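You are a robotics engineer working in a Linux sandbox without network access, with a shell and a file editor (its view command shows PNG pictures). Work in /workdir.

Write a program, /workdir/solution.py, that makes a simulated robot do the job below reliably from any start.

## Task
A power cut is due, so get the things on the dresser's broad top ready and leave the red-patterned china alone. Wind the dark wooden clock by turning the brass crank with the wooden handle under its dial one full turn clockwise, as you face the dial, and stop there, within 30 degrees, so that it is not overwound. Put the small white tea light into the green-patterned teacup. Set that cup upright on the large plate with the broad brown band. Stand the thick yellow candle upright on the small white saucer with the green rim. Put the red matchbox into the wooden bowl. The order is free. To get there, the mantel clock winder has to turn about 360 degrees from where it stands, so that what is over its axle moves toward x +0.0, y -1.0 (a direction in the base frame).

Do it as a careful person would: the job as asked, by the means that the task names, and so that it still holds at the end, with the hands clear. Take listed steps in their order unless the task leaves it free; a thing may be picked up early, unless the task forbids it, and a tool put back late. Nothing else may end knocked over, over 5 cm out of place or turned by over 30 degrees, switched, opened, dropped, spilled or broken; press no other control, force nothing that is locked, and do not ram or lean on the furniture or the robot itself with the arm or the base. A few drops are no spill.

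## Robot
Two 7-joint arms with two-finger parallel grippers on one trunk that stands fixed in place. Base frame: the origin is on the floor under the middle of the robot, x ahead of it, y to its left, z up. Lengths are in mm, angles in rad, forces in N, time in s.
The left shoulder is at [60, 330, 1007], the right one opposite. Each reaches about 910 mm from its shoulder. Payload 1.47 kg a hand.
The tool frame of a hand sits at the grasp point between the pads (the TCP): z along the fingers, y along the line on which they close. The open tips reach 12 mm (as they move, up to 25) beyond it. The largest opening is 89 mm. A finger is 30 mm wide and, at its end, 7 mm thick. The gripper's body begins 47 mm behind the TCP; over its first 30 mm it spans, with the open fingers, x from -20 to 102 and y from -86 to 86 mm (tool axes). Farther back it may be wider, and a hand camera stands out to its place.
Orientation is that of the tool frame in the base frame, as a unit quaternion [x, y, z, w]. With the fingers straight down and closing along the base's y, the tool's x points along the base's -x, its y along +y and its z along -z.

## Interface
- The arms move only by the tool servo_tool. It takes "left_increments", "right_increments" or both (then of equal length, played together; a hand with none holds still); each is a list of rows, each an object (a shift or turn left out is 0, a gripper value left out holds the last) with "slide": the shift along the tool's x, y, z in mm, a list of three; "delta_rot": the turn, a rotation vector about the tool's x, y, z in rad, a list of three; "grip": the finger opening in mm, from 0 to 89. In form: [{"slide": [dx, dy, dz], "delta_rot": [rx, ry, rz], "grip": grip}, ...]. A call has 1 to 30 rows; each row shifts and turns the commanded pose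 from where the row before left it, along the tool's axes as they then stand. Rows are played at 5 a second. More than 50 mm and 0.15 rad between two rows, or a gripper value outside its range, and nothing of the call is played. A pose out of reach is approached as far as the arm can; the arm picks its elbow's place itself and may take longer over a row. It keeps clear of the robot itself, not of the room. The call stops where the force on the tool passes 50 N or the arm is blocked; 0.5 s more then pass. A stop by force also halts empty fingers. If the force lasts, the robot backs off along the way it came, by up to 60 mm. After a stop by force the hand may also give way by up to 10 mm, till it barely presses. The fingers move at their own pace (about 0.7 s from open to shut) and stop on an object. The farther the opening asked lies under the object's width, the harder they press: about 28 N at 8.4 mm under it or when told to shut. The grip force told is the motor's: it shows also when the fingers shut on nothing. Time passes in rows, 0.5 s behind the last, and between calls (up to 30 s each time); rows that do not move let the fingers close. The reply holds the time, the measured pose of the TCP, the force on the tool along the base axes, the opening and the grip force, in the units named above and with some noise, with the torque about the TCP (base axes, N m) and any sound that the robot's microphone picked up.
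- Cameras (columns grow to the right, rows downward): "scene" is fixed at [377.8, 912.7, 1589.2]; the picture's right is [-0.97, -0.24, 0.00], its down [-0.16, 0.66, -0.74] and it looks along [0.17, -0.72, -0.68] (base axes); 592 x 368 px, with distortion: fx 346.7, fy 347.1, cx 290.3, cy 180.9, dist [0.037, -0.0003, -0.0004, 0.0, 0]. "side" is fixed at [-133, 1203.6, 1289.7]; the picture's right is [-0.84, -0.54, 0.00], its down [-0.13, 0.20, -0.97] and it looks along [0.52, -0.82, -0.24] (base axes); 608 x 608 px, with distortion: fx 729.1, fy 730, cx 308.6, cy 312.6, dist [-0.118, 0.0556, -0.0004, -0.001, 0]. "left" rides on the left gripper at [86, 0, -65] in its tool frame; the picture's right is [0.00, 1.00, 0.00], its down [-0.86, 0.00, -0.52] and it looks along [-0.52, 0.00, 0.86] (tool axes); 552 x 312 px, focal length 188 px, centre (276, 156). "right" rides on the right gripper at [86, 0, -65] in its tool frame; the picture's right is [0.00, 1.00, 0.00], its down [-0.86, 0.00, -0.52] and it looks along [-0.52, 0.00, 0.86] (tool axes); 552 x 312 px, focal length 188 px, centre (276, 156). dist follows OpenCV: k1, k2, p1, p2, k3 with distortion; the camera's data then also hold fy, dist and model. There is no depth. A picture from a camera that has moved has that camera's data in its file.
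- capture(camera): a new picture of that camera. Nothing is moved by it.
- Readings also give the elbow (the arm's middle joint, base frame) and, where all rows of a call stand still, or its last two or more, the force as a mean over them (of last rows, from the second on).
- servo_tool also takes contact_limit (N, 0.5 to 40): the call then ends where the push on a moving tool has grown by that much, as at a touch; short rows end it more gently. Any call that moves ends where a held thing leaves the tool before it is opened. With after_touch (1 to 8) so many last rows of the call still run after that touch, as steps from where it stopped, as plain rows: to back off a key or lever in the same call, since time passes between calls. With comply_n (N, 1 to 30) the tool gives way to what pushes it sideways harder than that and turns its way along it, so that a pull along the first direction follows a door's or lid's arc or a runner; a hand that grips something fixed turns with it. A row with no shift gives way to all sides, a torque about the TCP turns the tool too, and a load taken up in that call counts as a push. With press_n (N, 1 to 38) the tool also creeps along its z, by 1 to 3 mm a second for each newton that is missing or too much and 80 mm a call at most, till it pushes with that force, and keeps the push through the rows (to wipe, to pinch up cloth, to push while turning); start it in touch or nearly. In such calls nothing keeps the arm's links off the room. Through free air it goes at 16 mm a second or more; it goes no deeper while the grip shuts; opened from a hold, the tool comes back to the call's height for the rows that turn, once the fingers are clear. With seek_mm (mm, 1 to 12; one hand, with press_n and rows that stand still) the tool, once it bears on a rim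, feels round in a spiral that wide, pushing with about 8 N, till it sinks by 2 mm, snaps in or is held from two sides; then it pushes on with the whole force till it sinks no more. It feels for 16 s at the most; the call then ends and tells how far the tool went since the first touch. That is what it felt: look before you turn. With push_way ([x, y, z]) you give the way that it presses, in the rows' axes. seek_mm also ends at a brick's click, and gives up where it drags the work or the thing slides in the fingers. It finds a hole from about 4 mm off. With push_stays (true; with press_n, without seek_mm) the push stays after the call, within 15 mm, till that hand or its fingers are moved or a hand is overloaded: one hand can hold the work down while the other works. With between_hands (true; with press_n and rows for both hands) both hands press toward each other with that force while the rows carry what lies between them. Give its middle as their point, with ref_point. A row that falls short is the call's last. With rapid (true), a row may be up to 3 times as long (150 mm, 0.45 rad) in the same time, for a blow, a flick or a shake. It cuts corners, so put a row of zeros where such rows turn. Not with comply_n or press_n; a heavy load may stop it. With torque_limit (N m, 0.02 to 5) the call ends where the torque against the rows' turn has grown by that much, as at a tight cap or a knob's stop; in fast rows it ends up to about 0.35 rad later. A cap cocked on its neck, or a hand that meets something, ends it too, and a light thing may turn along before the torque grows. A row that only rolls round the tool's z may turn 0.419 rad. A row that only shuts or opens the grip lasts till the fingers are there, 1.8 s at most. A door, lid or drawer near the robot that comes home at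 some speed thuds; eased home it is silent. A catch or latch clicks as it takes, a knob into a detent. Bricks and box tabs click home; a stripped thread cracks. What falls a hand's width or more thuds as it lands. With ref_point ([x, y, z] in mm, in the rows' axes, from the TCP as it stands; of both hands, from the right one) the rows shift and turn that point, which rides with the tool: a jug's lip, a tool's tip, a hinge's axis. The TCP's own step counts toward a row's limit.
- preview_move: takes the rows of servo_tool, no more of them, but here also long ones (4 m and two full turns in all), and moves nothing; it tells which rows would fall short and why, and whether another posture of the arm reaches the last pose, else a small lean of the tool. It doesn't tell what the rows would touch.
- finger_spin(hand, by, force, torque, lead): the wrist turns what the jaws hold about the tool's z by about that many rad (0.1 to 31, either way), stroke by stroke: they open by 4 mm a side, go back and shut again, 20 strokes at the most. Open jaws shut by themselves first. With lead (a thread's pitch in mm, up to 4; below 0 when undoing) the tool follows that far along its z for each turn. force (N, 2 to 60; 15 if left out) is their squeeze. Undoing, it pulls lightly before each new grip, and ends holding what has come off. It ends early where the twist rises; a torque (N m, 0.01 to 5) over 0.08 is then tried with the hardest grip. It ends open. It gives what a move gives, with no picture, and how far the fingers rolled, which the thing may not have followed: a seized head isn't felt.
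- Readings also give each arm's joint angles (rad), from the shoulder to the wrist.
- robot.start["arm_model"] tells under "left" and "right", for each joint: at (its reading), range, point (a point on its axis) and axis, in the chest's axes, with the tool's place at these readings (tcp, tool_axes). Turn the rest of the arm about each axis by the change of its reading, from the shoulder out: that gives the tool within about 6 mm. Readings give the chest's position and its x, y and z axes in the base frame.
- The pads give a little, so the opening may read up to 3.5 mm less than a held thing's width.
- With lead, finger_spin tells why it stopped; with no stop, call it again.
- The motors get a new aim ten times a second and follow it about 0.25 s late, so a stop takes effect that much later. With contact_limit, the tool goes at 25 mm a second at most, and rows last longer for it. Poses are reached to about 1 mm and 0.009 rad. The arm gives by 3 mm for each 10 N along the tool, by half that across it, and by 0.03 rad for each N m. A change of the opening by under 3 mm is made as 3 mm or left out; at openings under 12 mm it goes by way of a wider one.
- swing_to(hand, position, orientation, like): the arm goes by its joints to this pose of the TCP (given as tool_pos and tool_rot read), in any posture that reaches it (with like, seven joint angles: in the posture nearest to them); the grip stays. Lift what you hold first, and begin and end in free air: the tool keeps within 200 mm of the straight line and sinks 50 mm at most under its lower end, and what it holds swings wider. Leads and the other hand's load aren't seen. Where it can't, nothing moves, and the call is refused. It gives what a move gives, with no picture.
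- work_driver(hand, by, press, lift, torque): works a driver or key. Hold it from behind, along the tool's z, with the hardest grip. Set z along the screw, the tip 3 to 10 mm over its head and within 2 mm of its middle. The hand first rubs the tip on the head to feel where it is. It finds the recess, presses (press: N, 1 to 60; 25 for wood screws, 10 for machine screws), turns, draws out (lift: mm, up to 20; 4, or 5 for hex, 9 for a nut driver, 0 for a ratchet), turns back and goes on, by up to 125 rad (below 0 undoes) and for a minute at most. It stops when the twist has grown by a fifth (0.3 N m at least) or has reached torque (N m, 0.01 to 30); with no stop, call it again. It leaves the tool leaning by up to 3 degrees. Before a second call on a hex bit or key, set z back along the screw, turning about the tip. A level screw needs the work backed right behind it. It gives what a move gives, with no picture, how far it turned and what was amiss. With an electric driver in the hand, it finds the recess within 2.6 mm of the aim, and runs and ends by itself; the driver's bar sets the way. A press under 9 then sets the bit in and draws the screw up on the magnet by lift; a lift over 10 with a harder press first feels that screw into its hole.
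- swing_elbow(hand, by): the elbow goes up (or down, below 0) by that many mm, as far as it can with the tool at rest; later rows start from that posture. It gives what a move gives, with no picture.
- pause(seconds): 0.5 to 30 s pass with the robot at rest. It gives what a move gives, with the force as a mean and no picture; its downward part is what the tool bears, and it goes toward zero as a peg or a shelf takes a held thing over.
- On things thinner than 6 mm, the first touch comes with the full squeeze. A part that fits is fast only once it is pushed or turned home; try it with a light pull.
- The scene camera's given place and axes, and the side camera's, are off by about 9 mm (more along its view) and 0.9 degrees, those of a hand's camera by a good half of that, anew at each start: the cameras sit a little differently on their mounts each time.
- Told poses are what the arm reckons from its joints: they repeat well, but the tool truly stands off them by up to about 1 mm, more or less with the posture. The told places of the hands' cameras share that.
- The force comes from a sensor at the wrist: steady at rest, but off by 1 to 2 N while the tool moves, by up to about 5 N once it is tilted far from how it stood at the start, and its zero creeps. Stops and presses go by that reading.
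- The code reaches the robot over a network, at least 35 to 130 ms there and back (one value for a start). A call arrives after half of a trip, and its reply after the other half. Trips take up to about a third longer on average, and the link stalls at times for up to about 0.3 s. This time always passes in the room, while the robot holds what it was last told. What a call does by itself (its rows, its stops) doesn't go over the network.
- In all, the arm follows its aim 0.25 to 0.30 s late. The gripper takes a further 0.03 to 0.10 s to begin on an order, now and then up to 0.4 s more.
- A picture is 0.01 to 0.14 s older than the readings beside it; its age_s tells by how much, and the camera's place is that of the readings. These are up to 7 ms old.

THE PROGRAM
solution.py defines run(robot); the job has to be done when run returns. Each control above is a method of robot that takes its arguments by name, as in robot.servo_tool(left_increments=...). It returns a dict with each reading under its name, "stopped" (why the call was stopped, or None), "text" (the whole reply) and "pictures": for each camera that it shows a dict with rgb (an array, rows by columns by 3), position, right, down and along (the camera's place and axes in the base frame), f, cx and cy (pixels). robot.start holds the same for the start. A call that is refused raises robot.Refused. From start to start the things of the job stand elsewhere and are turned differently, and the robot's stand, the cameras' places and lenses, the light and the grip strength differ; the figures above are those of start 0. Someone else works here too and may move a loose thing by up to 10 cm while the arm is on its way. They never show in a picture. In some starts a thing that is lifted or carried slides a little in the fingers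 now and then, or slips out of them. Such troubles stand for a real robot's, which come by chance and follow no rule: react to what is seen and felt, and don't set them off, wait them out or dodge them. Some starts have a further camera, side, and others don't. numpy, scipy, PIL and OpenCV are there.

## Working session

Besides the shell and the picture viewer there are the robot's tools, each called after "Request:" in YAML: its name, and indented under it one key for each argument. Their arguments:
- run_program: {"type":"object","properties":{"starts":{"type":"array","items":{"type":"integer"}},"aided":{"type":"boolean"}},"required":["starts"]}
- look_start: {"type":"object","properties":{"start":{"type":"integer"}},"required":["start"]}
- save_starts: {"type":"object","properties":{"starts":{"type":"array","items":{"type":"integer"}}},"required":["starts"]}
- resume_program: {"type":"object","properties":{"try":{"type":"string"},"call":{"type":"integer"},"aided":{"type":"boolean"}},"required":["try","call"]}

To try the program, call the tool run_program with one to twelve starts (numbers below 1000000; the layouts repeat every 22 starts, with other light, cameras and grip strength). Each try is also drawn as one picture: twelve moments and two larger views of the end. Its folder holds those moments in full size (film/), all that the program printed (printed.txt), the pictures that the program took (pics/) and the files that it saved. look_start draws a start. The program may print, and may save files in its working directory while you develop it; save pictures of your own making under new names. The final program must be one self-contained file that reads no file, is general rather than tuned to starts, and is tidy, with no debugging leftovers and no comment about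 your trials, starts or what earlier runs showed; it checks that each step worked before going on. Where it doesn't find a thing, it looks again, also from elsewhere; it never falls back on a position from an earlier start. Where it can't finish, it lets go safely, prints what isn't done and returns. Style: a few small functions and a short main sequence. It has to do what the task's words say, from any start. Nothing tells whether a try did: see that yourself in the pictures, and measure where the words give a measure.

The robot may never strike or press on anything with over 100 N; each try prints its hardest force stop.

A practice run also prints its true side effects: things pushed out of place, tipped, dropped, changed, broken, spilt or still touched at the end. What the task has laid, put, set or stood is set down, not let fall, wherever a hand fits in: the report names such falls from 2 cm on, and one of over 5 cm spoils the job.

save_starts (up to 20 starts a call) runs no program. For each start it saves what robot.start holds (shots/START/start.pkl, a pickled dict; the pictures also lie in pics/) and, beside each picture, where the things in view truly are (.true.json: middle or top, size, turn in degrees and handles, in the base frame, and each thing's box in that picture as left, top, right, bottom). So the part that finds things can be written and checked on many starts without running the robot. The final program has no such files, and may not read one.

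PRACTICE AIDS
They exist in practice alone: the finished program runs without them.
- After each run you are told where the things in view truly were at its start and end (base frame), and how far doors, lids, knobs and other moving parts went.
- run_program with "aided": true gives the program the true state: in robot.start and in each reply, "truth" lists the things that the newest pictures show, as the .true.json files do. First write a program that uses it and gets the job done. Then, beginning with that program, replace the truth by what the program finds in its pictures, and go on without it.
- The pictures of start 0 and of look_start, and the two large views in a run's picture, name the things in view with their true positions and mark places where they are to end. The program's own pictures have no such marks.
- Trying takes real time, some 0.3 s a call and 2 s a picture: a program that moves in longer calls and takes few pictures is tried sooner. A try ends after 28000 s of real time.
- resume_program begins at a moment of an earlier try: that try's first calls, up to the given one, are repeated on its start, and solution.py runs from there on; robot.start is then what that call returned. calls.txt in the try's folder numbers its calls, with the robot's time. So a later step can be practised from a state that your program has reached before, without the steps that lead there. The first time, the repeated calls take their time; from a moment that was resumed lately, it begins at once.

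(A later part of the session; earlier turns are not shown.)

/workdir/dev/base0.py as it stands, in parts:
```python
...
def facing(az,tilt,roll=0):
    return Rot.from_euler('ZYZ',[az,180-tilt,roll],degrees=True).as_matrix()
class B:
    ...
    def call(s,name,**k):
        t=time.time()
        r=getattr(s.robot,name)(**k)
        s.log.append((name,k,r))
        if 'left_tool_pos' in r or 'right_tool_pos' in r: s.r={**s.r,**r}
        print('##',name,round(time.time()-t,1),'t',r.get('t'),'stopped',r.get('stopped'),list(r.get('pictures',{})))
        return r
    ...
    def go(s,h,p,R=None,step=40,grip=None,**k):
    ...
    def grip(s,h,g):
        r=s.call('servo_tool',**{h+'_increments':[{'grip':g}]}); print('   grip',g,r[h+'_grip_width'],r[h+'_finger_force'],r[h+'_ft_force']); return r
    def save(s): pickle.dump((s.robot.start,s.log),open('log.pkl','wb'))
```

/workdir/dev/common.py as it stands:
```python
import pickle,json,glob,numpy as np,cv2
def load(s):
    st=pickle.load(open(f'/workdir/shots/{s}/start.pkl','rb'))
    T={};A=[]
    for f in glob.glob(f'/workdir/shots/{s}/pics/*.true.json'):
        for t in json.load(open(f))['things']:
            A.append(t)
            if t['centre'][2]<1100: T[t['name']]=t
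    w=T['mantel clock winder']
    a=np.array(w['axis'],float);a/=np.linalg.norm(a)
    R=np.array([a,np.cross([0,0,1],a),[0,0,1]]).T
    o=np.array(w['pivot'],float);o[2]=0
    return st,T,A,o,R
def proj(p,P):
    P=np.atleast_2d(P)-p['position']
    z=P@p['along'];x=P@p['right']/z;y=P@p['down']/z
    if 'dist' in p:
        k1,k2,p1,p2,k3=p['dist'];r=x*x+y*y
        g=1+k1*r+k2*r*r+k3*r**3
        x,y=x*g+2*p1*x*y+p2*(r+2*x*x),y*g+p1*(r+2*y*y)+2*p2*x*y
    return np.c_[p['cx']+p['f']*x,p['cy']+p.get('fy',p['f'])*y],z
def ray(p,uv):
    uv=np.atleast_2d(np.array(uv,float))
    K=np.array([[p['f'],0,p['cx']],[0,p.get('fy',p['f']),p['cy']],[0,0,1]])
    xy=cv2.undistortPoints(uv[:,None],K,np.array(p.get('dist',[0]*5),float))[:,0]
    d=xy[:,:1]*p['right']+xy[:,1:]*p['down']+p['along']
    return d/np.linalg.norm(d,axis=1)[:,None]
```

View /workdir/dev/o.png

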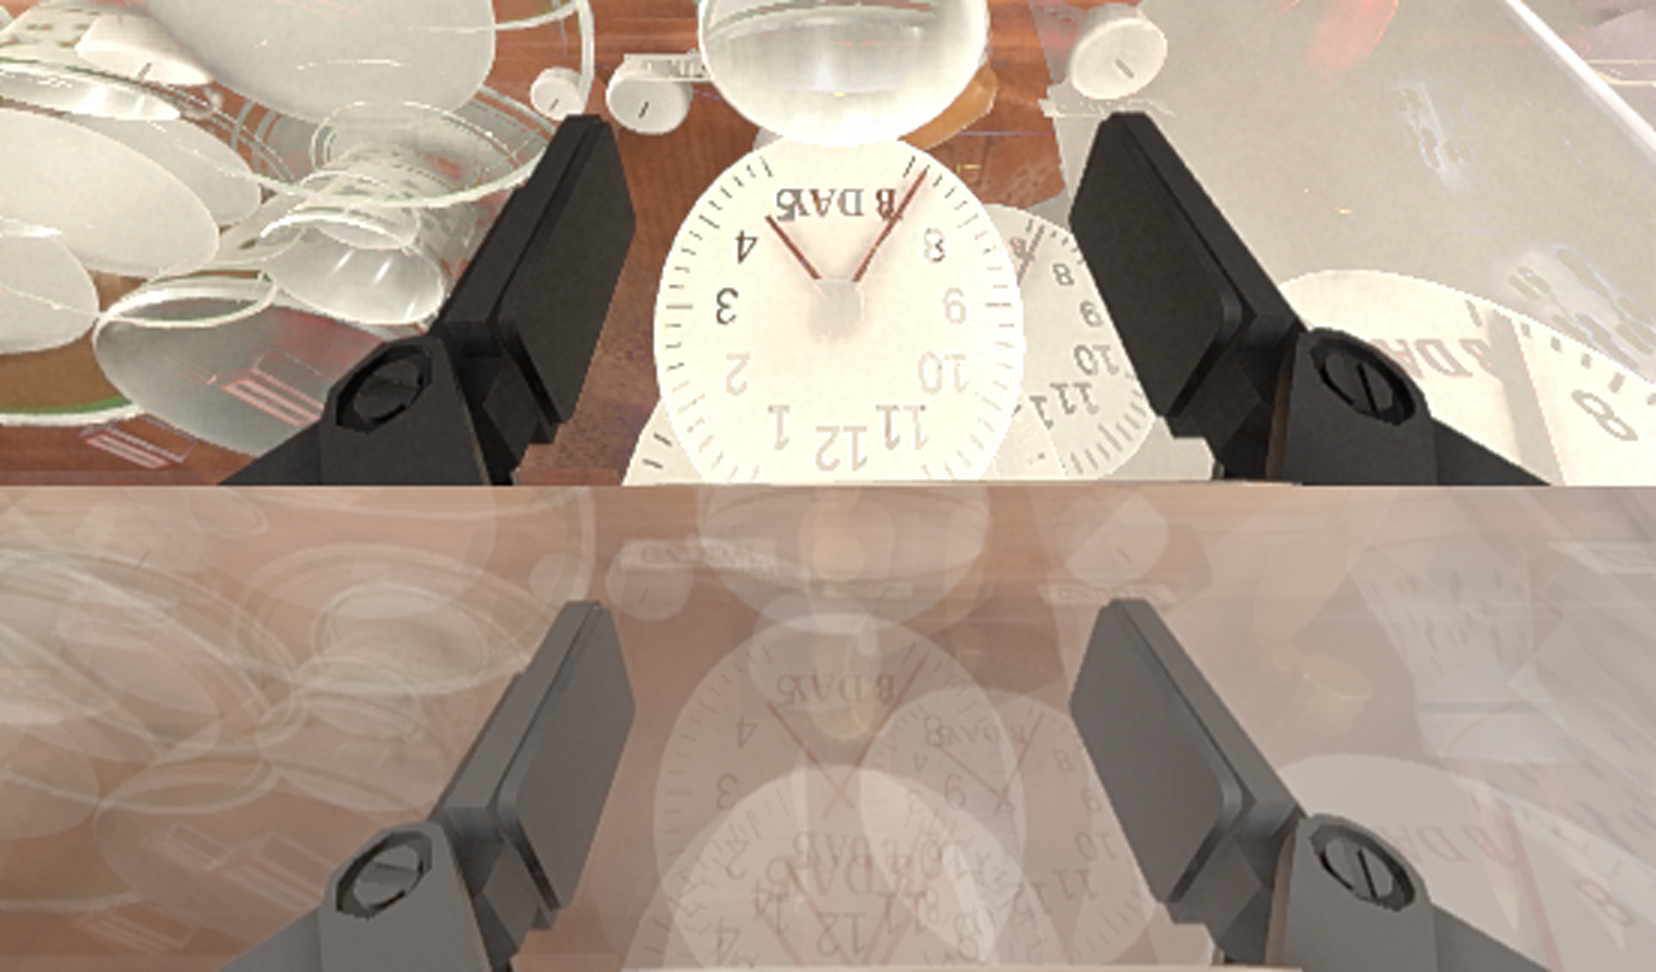

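```bash
cd /workdir/dev; cat > meas.py <<'E'
from common import *
from scipy.spatial.transform import Rotation as Rot
from scipy.optimize import least_squares
from scipy.ndimage import map_coordinates,gaussian_filter
def caps(run,cam):
    start,log=pickle.load(open(f'../runs/{run}/log.pkl','rb'))
    last=start;out=[]
    for n,k,r in log:
        if 'left_tool_pos' in r:last=r
        if n=='capture' and k['camera']==cam: out.append((r['pictures'][cam],last,r['truth']))
    return out
def fix(p,x):
    A=np.array([p['right'],p['down'],p['along']]).T
    A2=A@Rot.from_rotvec(np.radians(x[3:6])).as_matrix()
    return dict(p,position=p['position']+A@x[:3],right=A2[:,0],down=A2[:,1],along=A2[:,2])
def circle(c,r,z,n=72):
    a=np.arange(n)*2*np.pi/n
    return np.c_[c[0]+r*np.cos(a),c[1]+r*np.sin(a),np.full(n,z)],np.c_[-np.sin(a),np.cos(a),0*a]
def draw(p,curves,sc=2):
    im=cv2.resize(p['rgb'][:,:,::-1],None,fx=sc,fy=sc,interpolation=cv2.INTER_CUBIC)
    for P in curves:
        uv,z=proj(p,P)
        for q in uv[z>10]:
            if abs(q).max()<3000: cv2.circle(im,tuple(((q+.5)*sc-.5).round().astype(int)),1,(255,0,255),-1)
    return im
def snap(p,P,T,feat,w=6,sign=0):
    uv,z=proj(p,P);t=proj(p,P+T*.1)[0]-uv;t/=np.linalg.norm(t,axis=1)[:,None];n=np.c_[t[:,1],-t[:,0]]
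    s=np.arange(-w,w+.01,.25)
    Q=uv[:,None]+s[None,:,None]*n[:,None]
    v=map_coordinates(feat,[Q[...,1],Q[...,0]],order=1,cval=np.nan)
    g=np.gradient(v,axis=1); g=np.abs(g) if sign==0 else g*sign
    ok=np.isfinite(g).all(1)&(z>10); g=np.nan_to_num(g); k=g.argmax(1)
    return uv+s[k][:,None]*n,n,ok*g.max(1)
def white(p):
    L=np.log(gaussian_filter(p['rgb'].astype(float),(.7,.7,0))+8); return L[...,2]-L[...,0]
def lum(p): return gaussian_filter(p['rgb'].astype(float).mean(2),.7)/255
if __name__=='__main__':
    C=caps('003_start0','left')+caps('006_start0','left')+caps('004_start0','left')
    def model(x):
        return [(circle([589,-7],x[6],916),white),(circle([589,-7],x[7],x[8]),white),(circle([575,185],x[9],910),white)]
    x=np.array([0,0,0,0,0,0,105,60,905,56.])
    for w in (10,8,6,4,3,2,2):
        obs=[]
        for p,l,t in C:
            f=white(p);q=fix(p,x)
            for j,((P,T),_) in enumerate(model(x)):
                uv,n,g=snap(q,P,T,f,w); ok=g>.02
                obs.append((p,j,ok,uv[ok],n[ok]))
        def res(x):
            M=model(x);return np.concatenate([((proj(fix(p,x),M[j][0][0][ok])[0]-uv)*n).sum(1) for p,j,ok,uv,n in obs if ok.any()])
        s=least_squares(res,x,loss='cauchy',f_scale=w/4);x=s.x;print(w,x.round(2),np.median(abs(s.fun)),len(s.fun))
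    np.save('cal0left.npy',x[:6])
E
python3 meas.py
```

```text
10 [-6.5200e+00  6.6700e+00 -2.7200e+00 -2.0000e-02  6.4000e-01  1.1000e-01
  1.0513e+02  6.5970e+01  9.0921e+02  5.6090e+01] 0.594688640506098 2653
8 [-6.8400e+00  6.9400e+00 -2.9200e+00 -3.0000e-02  6.6000e-01  1.2000e-01
  1.0530e+02  6.6350e+01  9.0953e+02  5.6400e+01] 0.5299170908848965 2924
6 [-6.8200e+00  6.9600e+00 -2.9400e+00 -3.0000e-02  6.5000e-01  1.3000e-01
  1.0529e+02  6.6340e+01  9.0957e+02  5.6380e+01] 0.5004523190961442 2910
4 [-6.8000e+00  6.9300e+00 -2.9800e+00 -3.0000e-02  6.4000e-01  1.5000e-01
  1.0532e+02  6.6340e+01  9.0960e+02  5.6360e+01] 0.48440854805001304 2883
3 [-6.7900e+00  6.9400e+00 -3.0000e+00 -2.0000e-02  6.3000e-01  1.7000e-01
  1.0532e+02  6.6350e+01  9.0961e+02  5.6350e+01] 0.4837944786074057 2863
2 [-6.7600e+00  6.9900e+00 -3.0000e+00  1.0000e-02  6.2000e-01  1.8000e-01
  1.0534e+02  6.6330e+01  9.0959e+02  5.6350e+01] 0.4696635081662797 2851
2 [-6.7400e+00  6.9700e+00 -3.0000e+00  0.0000e+00  6.1000e-01  1.8000e-01
  1.0534e+02  6.6340e+01  9.0958e+02  5.6350e+01] 0.49353512220329665 2852
```

```bash
cd /workdir/dev; cat > meas2.py <<'E'
from meas import *
import sys
x=np.load('cal0left.npy')
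C=caps('003_start0','left')
st=load(0)[0]
views=[fix(st['pictures']['left'],x)]+[fix(c[0],x) for c in C]
def seg(a,b,n=40): return np.linspace(a,b,n)
def box(x0,x1,y0,y1,z0,z1):
    E=[]
    for y in(y0,y1):
        for z in(z0,z1):E.append(seg([x0,y,z],[x1,y,z]))
    for xx in(x0,x1):
        for z in(z0,z1):E.append(seg([xx,y0,z],[xx,y1,z]))
        for y in(y0,y1):E.append(seg([xx,y,z0],[xx,y,z1]))
    return E
M=box(480,1025,-260,760,875,900)+box(740,1020,-232,-212,900,1450)+box(740,1020,712,732,900,1450)+box(830,1010,-212,712,1150,1170)+box(740,1020,-232,732,1430,1450)+box(520,640,430,730,900,922)+box(535,625,495,665,922,1145)
ims=[draw(views[i],M,1.5) for i in(0,1,2,5,8,9)]
a=np.vstack([np.hstack(ims[i:i+2]) for i in(0,2,4)])
cv2.imwrite('o.png',(255*(a/255)**.7).astype('u1'))
cv2.imwrite('o2.png',(255*(np.hstack([draw(st['pictures']['side'],M,1.5),cv2.copyMakeBorder(draw(st['pictures']['scene'],M,1.5),0,360,0,0,0)])/255)**.7).astype('u1'))
E
python3 meas2.py
```

```text
(no output)
```

View /workdir/dev/o.png

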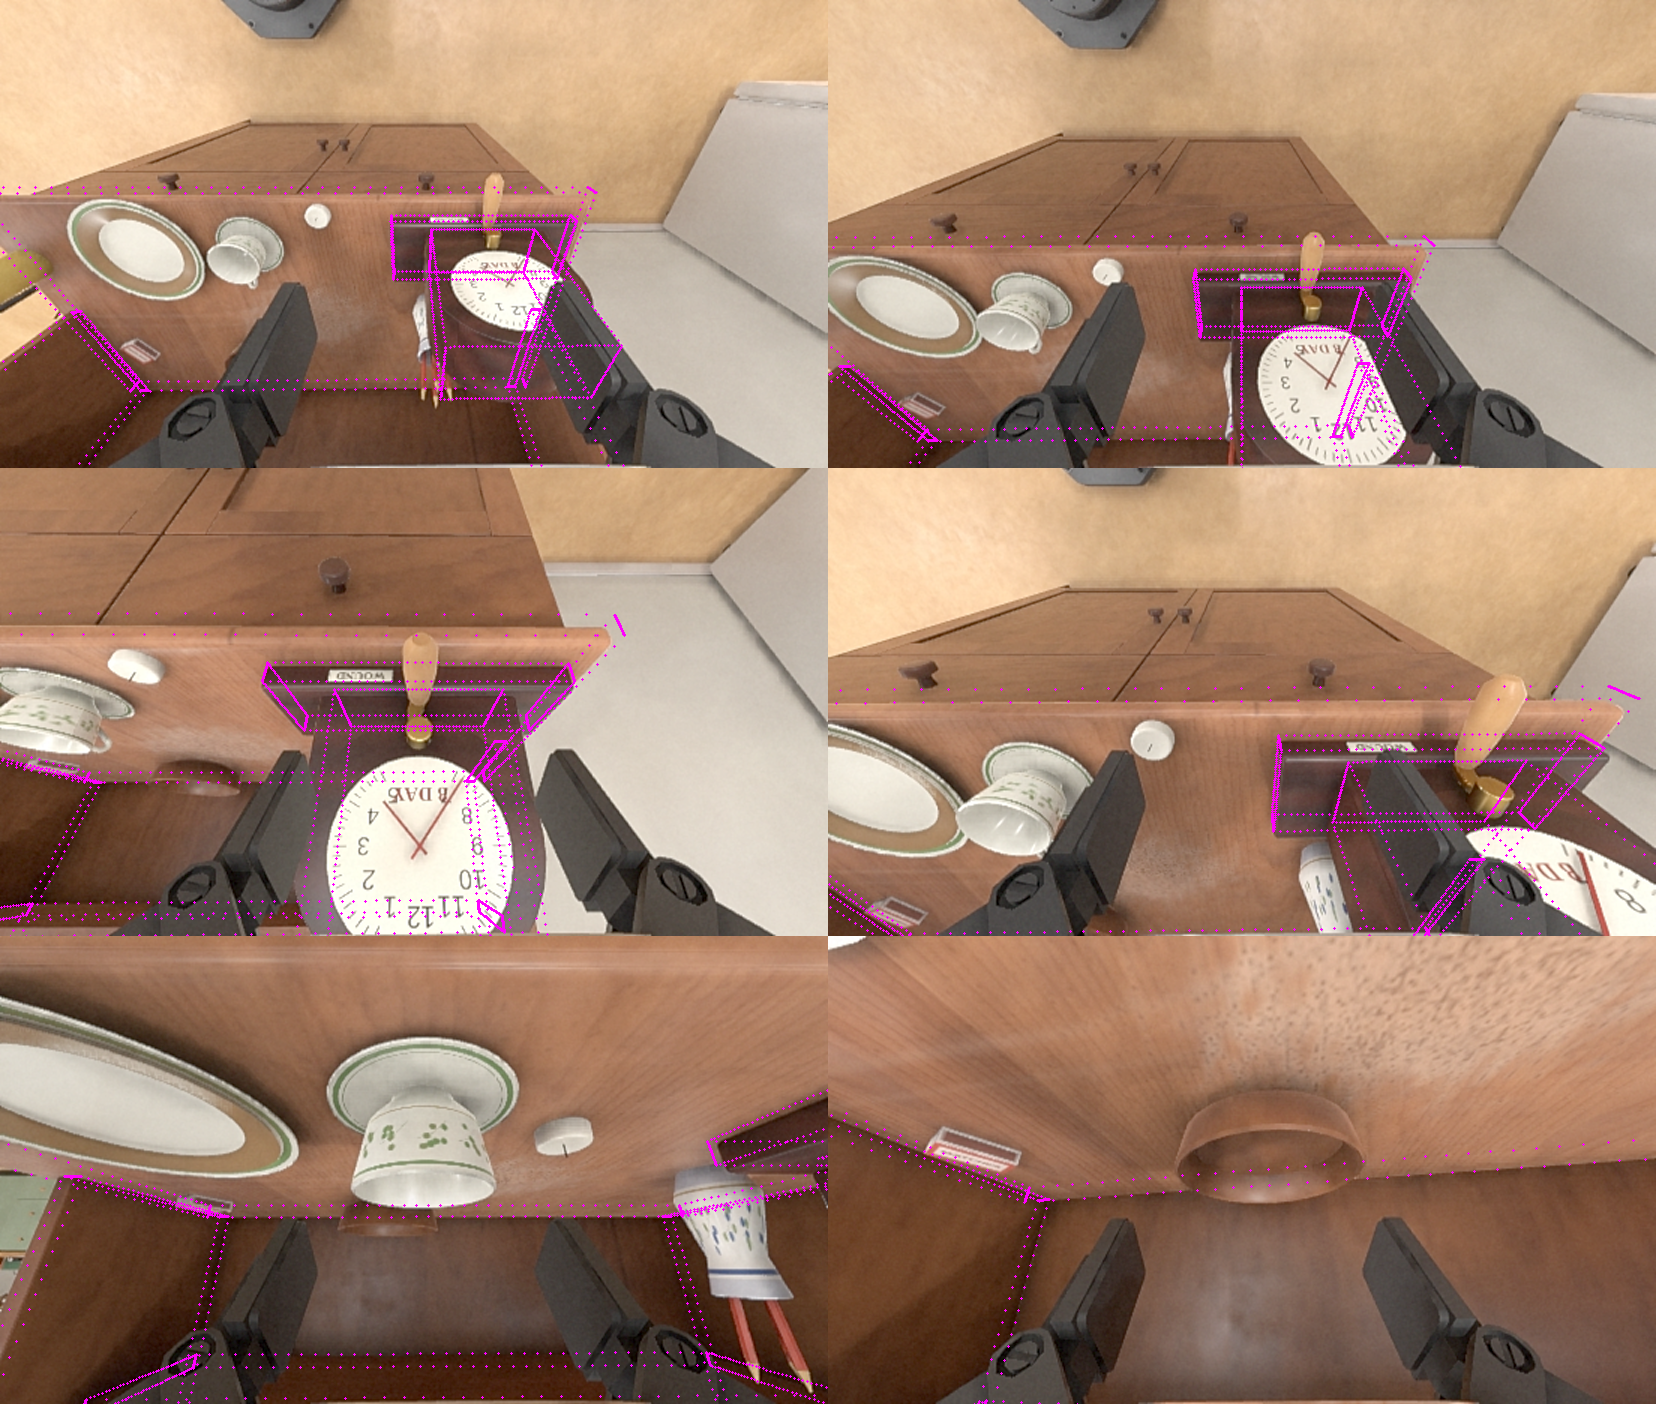

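View /workdir/dev/o2.png

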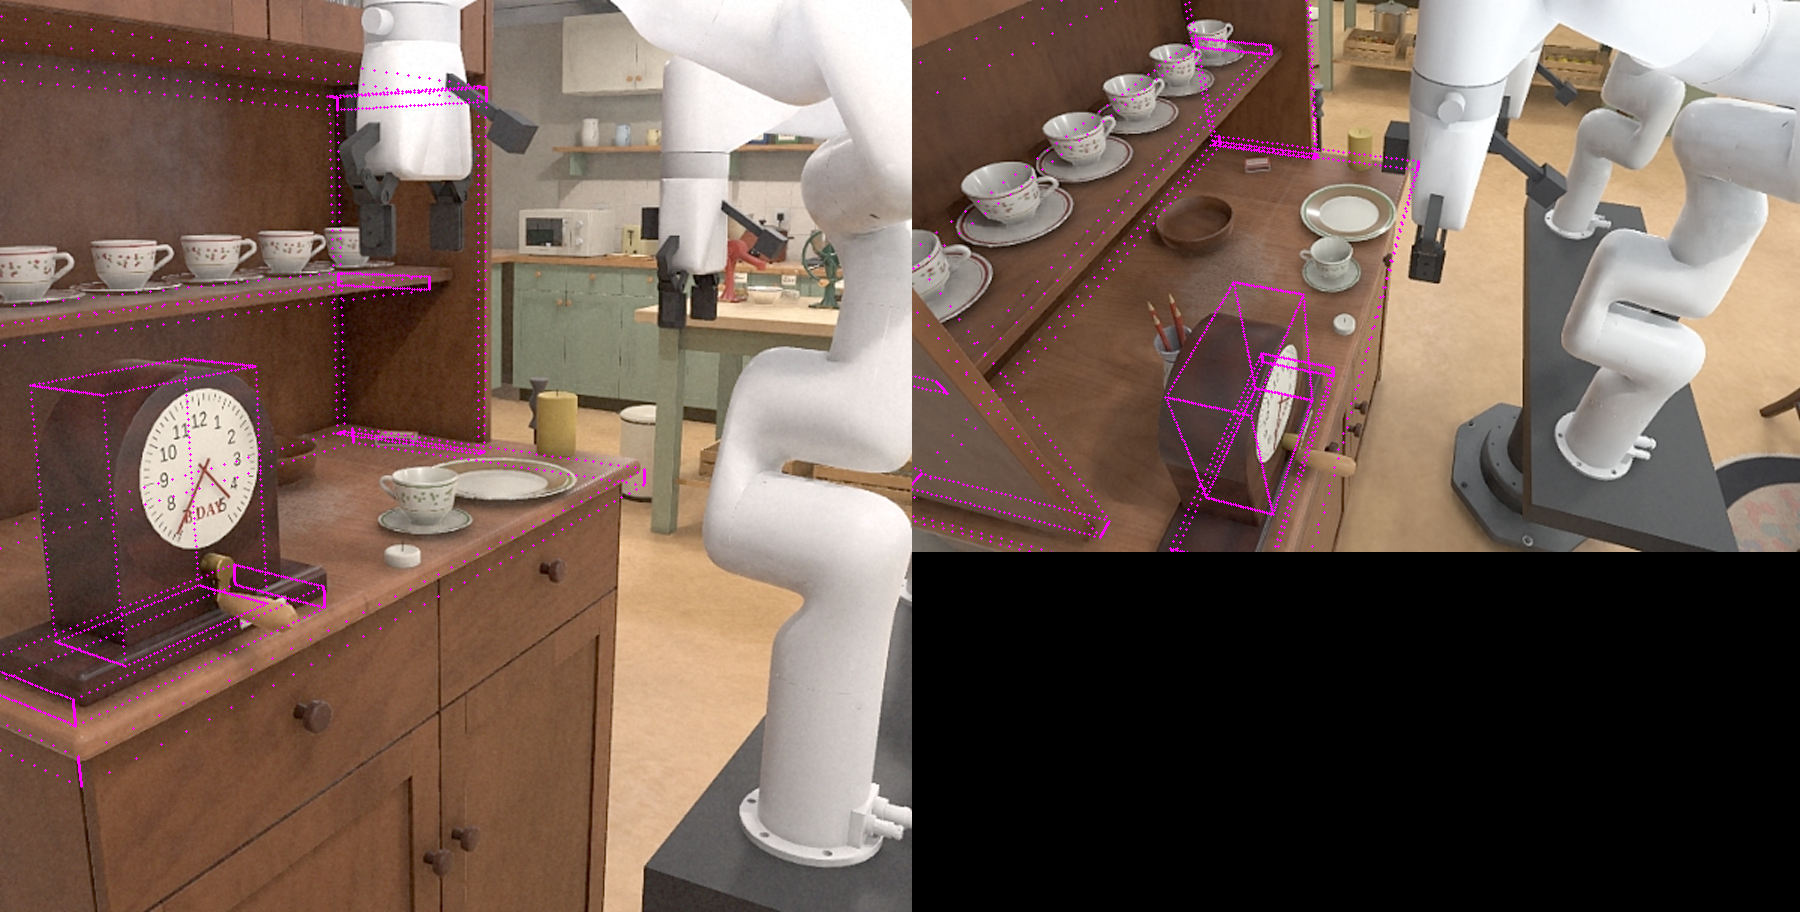

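```bash
cd /workdir; cat dev/base0.py > solution.py; cat >> solution.py <<'E'
def run(robot):
    b=B(robot)
    def sw(h,p,R,like=None):
        k={'like':like} if like else {}
        r=b.call('swing_to',hand=h,position=list(map(float,p)),orientation=Rot.from_matrix(R).as_quat().tolist(),**k); print(r[h+'_joint angles'])
    def see(*c):
        for x in c:b.call('capture',camera=x)
    try:
        b.go('right',[330,-300,1150],facing(0,0))
        sw('left',[520,330,1200],facing(0,45,180),[-0.3,0,0.5,2,0,1,0]); see('left')
        for p,R in [([600,250,1200],facing(-20,100,180)),([620,150,1050],facing(-30,100,180)),([640,100,1130],facing(-45,70,180)),([600,100,1330],facing(-40,100,180)),([600,300,1330],facing(20,100,180)),([520,400,1250],facing(50,90,180)),([560,100,1200],facing(-20,45,180)),([730,200,1020],facing(-10,40,180)),([790,150,1000],facing(-10,45,180)),([560,200,1100],facing(-10,40,180))]:
            b.go('left',p,R); see('left')
        b.go('left',[400,120,1130],facing(-90,100,180)); see('left')
        b.go('right',[400,-130,1100],facing(0,0)); see('left')
        b.go('right',[400,-130,1100],facing(60,0)); see('left')
        b.go('right',[400,-150,1100],facing(90,0)); see('left')
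        b.grip('right',38); see('left'); b.grip('right',0); see('left')
        b.go('right',[400,-150,1000],facing(90,0)); see('left')
        b.go('right',[400,-150,1000],facing(0,0)); see('left')
        b.go('left',[400,330,1200],facing(0,30,180))
        b.go('right',[330,-330,1200],facing(0,0))
        for q in ([0.3,-0.3,0.2,1.6,0.1,1.2,0.4],):
            pass
    finally: b.save()
E
```

```text
(no output)
```

Request:
run_program:
  starts: [0]
  aided: true

```text
start 0: the program ran to its end; ended at 53 s after 41 calls; force stops 0; side effects: none; picture: runs/007_start0/film.png
truly, at the start (base frame, mm): mantel clock winder middle [484.0, 580.0, 951.0], turned to 0.0 degrees (shut 0.0, open 360.0); tea light middle [517.0, 312.0, 907.0], turned 176.0 degrees; teacup middle [586.0, 187.0, 932.0], turned 10.0 degrees; brown-rimmed plate middle [589.0, -7.0, 908.0], turned 177.0 degrees; candle middle [614.0, -219.0, 945.0], turned 108.0 degrees; saucer middle [575.0, 185.0, 905.0], turned 8.0 degrees; matchbox middle [855.0, -141.0, 908.0], turned 25.0 degrees; wooden dish middle [876.0, 141.0, 923.0], turned 169.0 degrees; mantel clock middle [580.0, 580.0, 1022.0], turned -90.0 degrees; pencil middle [702.0, 500.0, 993.0], turned 180.0 degrees; pencil middle [715.0, 487.0, 993.0], turned -90.0 degrees; pencil middle [715.0, 513.0, 993.0], turned 90.0 degrees; pencil middle [728.0, 500.0, 993.0], turned 0.0 degrees; pencil vase middle [715.0, 500.0, 963.0], turned 0.0 degrees
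truly, at the end (base frame, mm): mantel clock winder middle [484.0, 580.0, 951.0], turned to 0.0 degrees (shut 0.0, open 360.0); tea light middle [517.0, 312.0, 907.0], turned 176.0 degrees; teacup middle [586.0, 187.0, 932.0], turned 10.0 degrees; brown-rimmed plate middle [589.0, -7.0, 908.0], turned 177.0 degrees; candle middle [614.0, -219.0, 945.0], turned 108.0 degrees; saucer middle [575.0, 185.0, 905.0], turned 8.0 degrees; matchbox middle [855.0, -141.0, 908.0], turned 25.0 degrees; wooden dish middle [876.0, 141.0, 923.0], turned 169.0 degrees; mantel clock middle [580.0, 580.0, 1022.0], turned -90.0 degrees; pencil middle [702.0, 500.0, 993.0], turned 180.0 degrees; pencil middle [715.0, 487.0, 993.0], turned -90.0 degrees; pencil middle [715.0, 513.0, 993.0], turned 90.0 degrees; pencil middle [728.0, 500.0, 993.0], turned 0.0 degrees; pencil vase middle [715.0, 500.0, 963.0], turned 0.0 degrees
truly, parts that move: mantel clock winder turns from 0 (shut) to 360 (open) degrees: 0 at the start, 0 to 0 on the way, 0 at the end; dresser right drawer slides from 0 (shut) to 336 (open) mm: 0 at the start, 0 to 0 on the way, 0 at the end; dresser right glass door turns from 0 (shut) to 100 (open) degrees: 0 at the start, 0 to 0 on the way, 0 at the end; dresser left glass door turns from 0 (shut) to 100 (open) degrees: 0 at the start, 0 to 0 on the way, 0 at the end
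, -1.002, -3.016] [2.6, 0.7, 0.9] 88.8
## capture 0.4 t None stopped None ['left']
## servo_tool 1.3 t 24.3 stopped None []
   err [-0.8  0.6 -1.6] [ 0.004 -0.002 -0.001] [-0.058, 0.798, 0.682, 0.895, 2.44, -0.913, -2.777] [2.6, -0.4, 0.7] 88.8
## capture 0.6 t None stopped None ['left']
## servo_tool 0.9 t 26.1 stopped None []
   err [-27.9  22.6   7.9] [-0.003 -0.035 -0.004] [0.086, 1.058, 0.883, 0.485, 2.166, -1.03, -2.812] [2.5, 0.3, 1.0] 88.8
## capture 0.4 t None stopped None ['left']
## servo_tool 1.1 t 28.9 stopped None []
   err [-0.3  0.5 -0.2] [-0.003  0.005  0.003] [-0.85, 0.133, 1.297, 1.649, 2.761, -0.789, -2.745] [2.5, 0.2, 0.7] 88.8
## capture 0.4 t None stopped None ['left']
## servo_tool 1.8 t 33.5 stopped None []
   err [24.4 10.7 -3.8] [ 0.226 -0.141 -0.084] [-0.922, 2.058, 2.457, 2.346, 1.862, -0.934, -3.056] [1.0, 3.0, -1.3] 88.8
## capture 0.6 t None stopped None ['left']
## servo_tool 1.2 t 36.0 stopped None []
   err [-0.7 -2.1  0.3] [0. 0. 0.] [0.768, -0.29, -0.199, 1.951, -0.058, 1.477, -2.559] [-0.3, 0.1, 0.1] 88.8
## capture 0.4 t None stopped None ['left']
## servo_tool 1.1 t 38.5 stopped None []
   err [-0.1  0.5  0.5] [-0.002 -0.001 -0.002] [2.049, -0.792, -0.977, 1.897, -0.641, 1.721, -3.06] [0.2, -0.2, 0.2] 88.8
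## capture 0.4 t None stopped None ['left']
## servo_tool 0.9 t 40.3 stopped None []
   err [ 0.2 -0.5 -0.2] [ 0.006  0.003 -0.   ] [2.813, -1.588, -0.546, 1.812, -1.237, 2.56, -3.061] [-0.1, -0.1, -0.2] 88.8
## capture 0.5 t None stopped None ['left']
## servo_tool 0.8 t 42.4 stopped None []
   grip 38 38.0 0.0 [-0.2, -0.2, 0.2]
## capture 0.4 t None stopped None ['left']
## servo_tool 0.6 t 43.6 stopped None []
   grip 0 0.0 21.3 [-0.2, 0.1, 0.2]
## capture 0.4 t None stopped None ['left']
## servo_tool 0.7 t 44.9 stopped None []
   err [-1.3  0.3  0.7] [-0.001  0.001  0.003] [2.784, -1.904, -0.599, 2.084, -1.384, 2.571, -3.058] [0.3, 0.1, 0.2] 0.0
## capture 0.4 t None stopped None ['left']
## servo_tool 1.8 t 48.1 stopped None []
   err [ 0.9  0.3 -0.8] [-0.    -0.002 -0.002] [2.442, -1.607, -0.88, 2.117, -1.201, 2.169, -1.625] [0.1, -0.1, 0.2] 0.0
## capture 0.6 t None stopped None ['left']
## servo_tool 1.9 t 51.4 stopped None []
   err [-0.5  0.5  0. ] [ 0.001  0.002 -0.002] [-1.548, 0.667, 2.429, 1.742, 2.314, -1.539, -2.356] [1.7, -0.1, 0.6] 88.8
## servo_tool 1.2 t 53.4 stopped None []
   err [-1.3 -0.9  0.2] [-0.006  0.002  0.002] [2.208, -1.311, -0.408, 1.714, -0.782, 2.564, -1.74] [0.1, -0.3, 0.0] 0.0
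```

```bash
cd /workdir/dev; cat > meas3.py <<'E'
from meas import *
x=np.load('cal0left.npy')
C=caps('007_start0','left')
views=[fix(c[0],x) for c in C]
def seg(a,b,n=40): return np.linspace(a,b,n)
def box(x0,x1,y0,y1,z0,z1):
    E=[]
    for y in(y0,y1):
        for z in(z0,z1):E.append(seg([x0,y,z],[x1,y,z]))
    for xx in(x0,x1):
        for z in(z0,z1):E.append(seg([xx,y0,z],[xx,y1,z]))
        for y in(y0,y1):E.append(seg([xx,y,z0],[xx,y,z1]))
    return E
if __name__=='__main__':
  M=box(485,1025,-250,750,875,900)+box(740,1020,-235,-213,900,1450)+box(740,1020,713,735,900,1450)+box(800,1020,-213,713,1152,1170)+box(740,1020,-213,713,1450,1470)
  ims=[draw(views[i],M,1.5) for i in(0,1,2,3,4,5,6,8)]
  a=np.vstack([np.hstack(ims[i:i+2]) for i in(0,2,4,6)])
  cv2.imwrite('o.png',(255*(a/255)**.7).astype('u1'))
E
python3 meas3.py
```

```text
(no output)
```

View /workdir/dev/o.png

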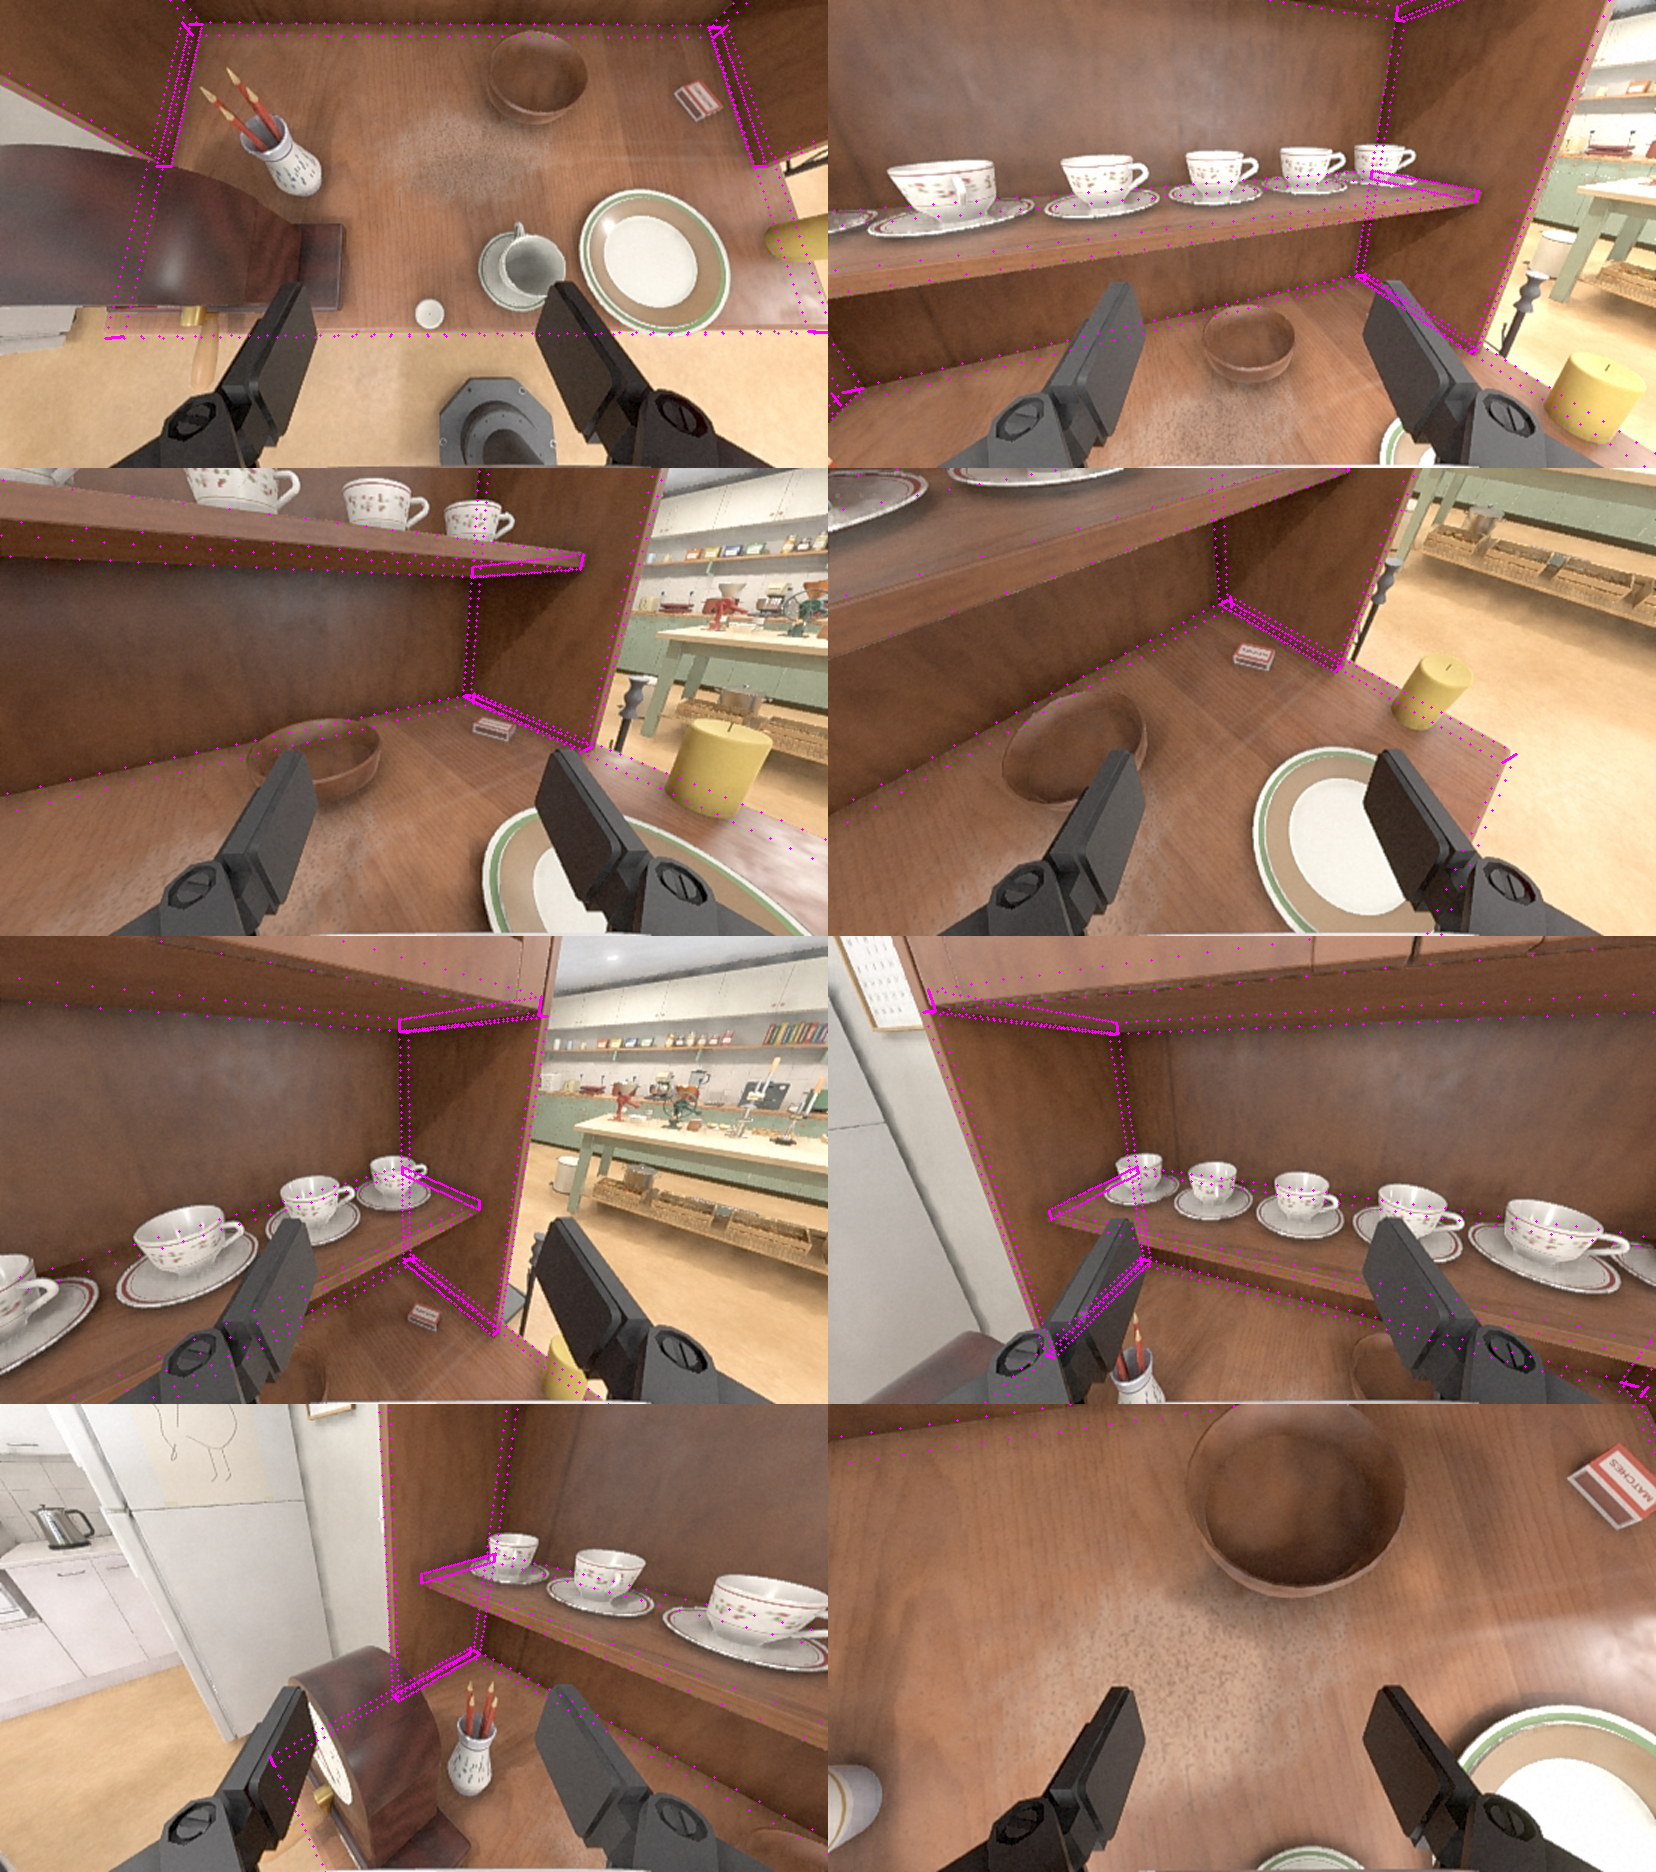

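```bash
cd /workdir/dev; cat > meas4.py <<'E'
from meas3 import *
ims=[]
for c in C[11:]:
    p=fix(c[0],x);l=c[1]
    o=np.array(l['right_tool_pos']);R=Rot.from_quat(l['right_tool_rot']).as_matrix()
    M=box(-20,20,-86,86,-77,-47)+box(70,102,-20,20,-85,-47)+box(-37,37,-37,37,-170,-150)+box(-15,15,44.5,51.5,-30,12)+box(-65,-35,-20,20,-130,-90)
    ims.append(draw(p,[m[::3]@R.T+o for m in M],1.5))
a=np.vstack([np.hstack(ims[i:i+2]) for i in(0,2,4,6)])
cv2.imwrite('o.png',(255*(a/255)**.7).astype('u1'))
E
python3 meas4.py
```

```text
(no output)
```

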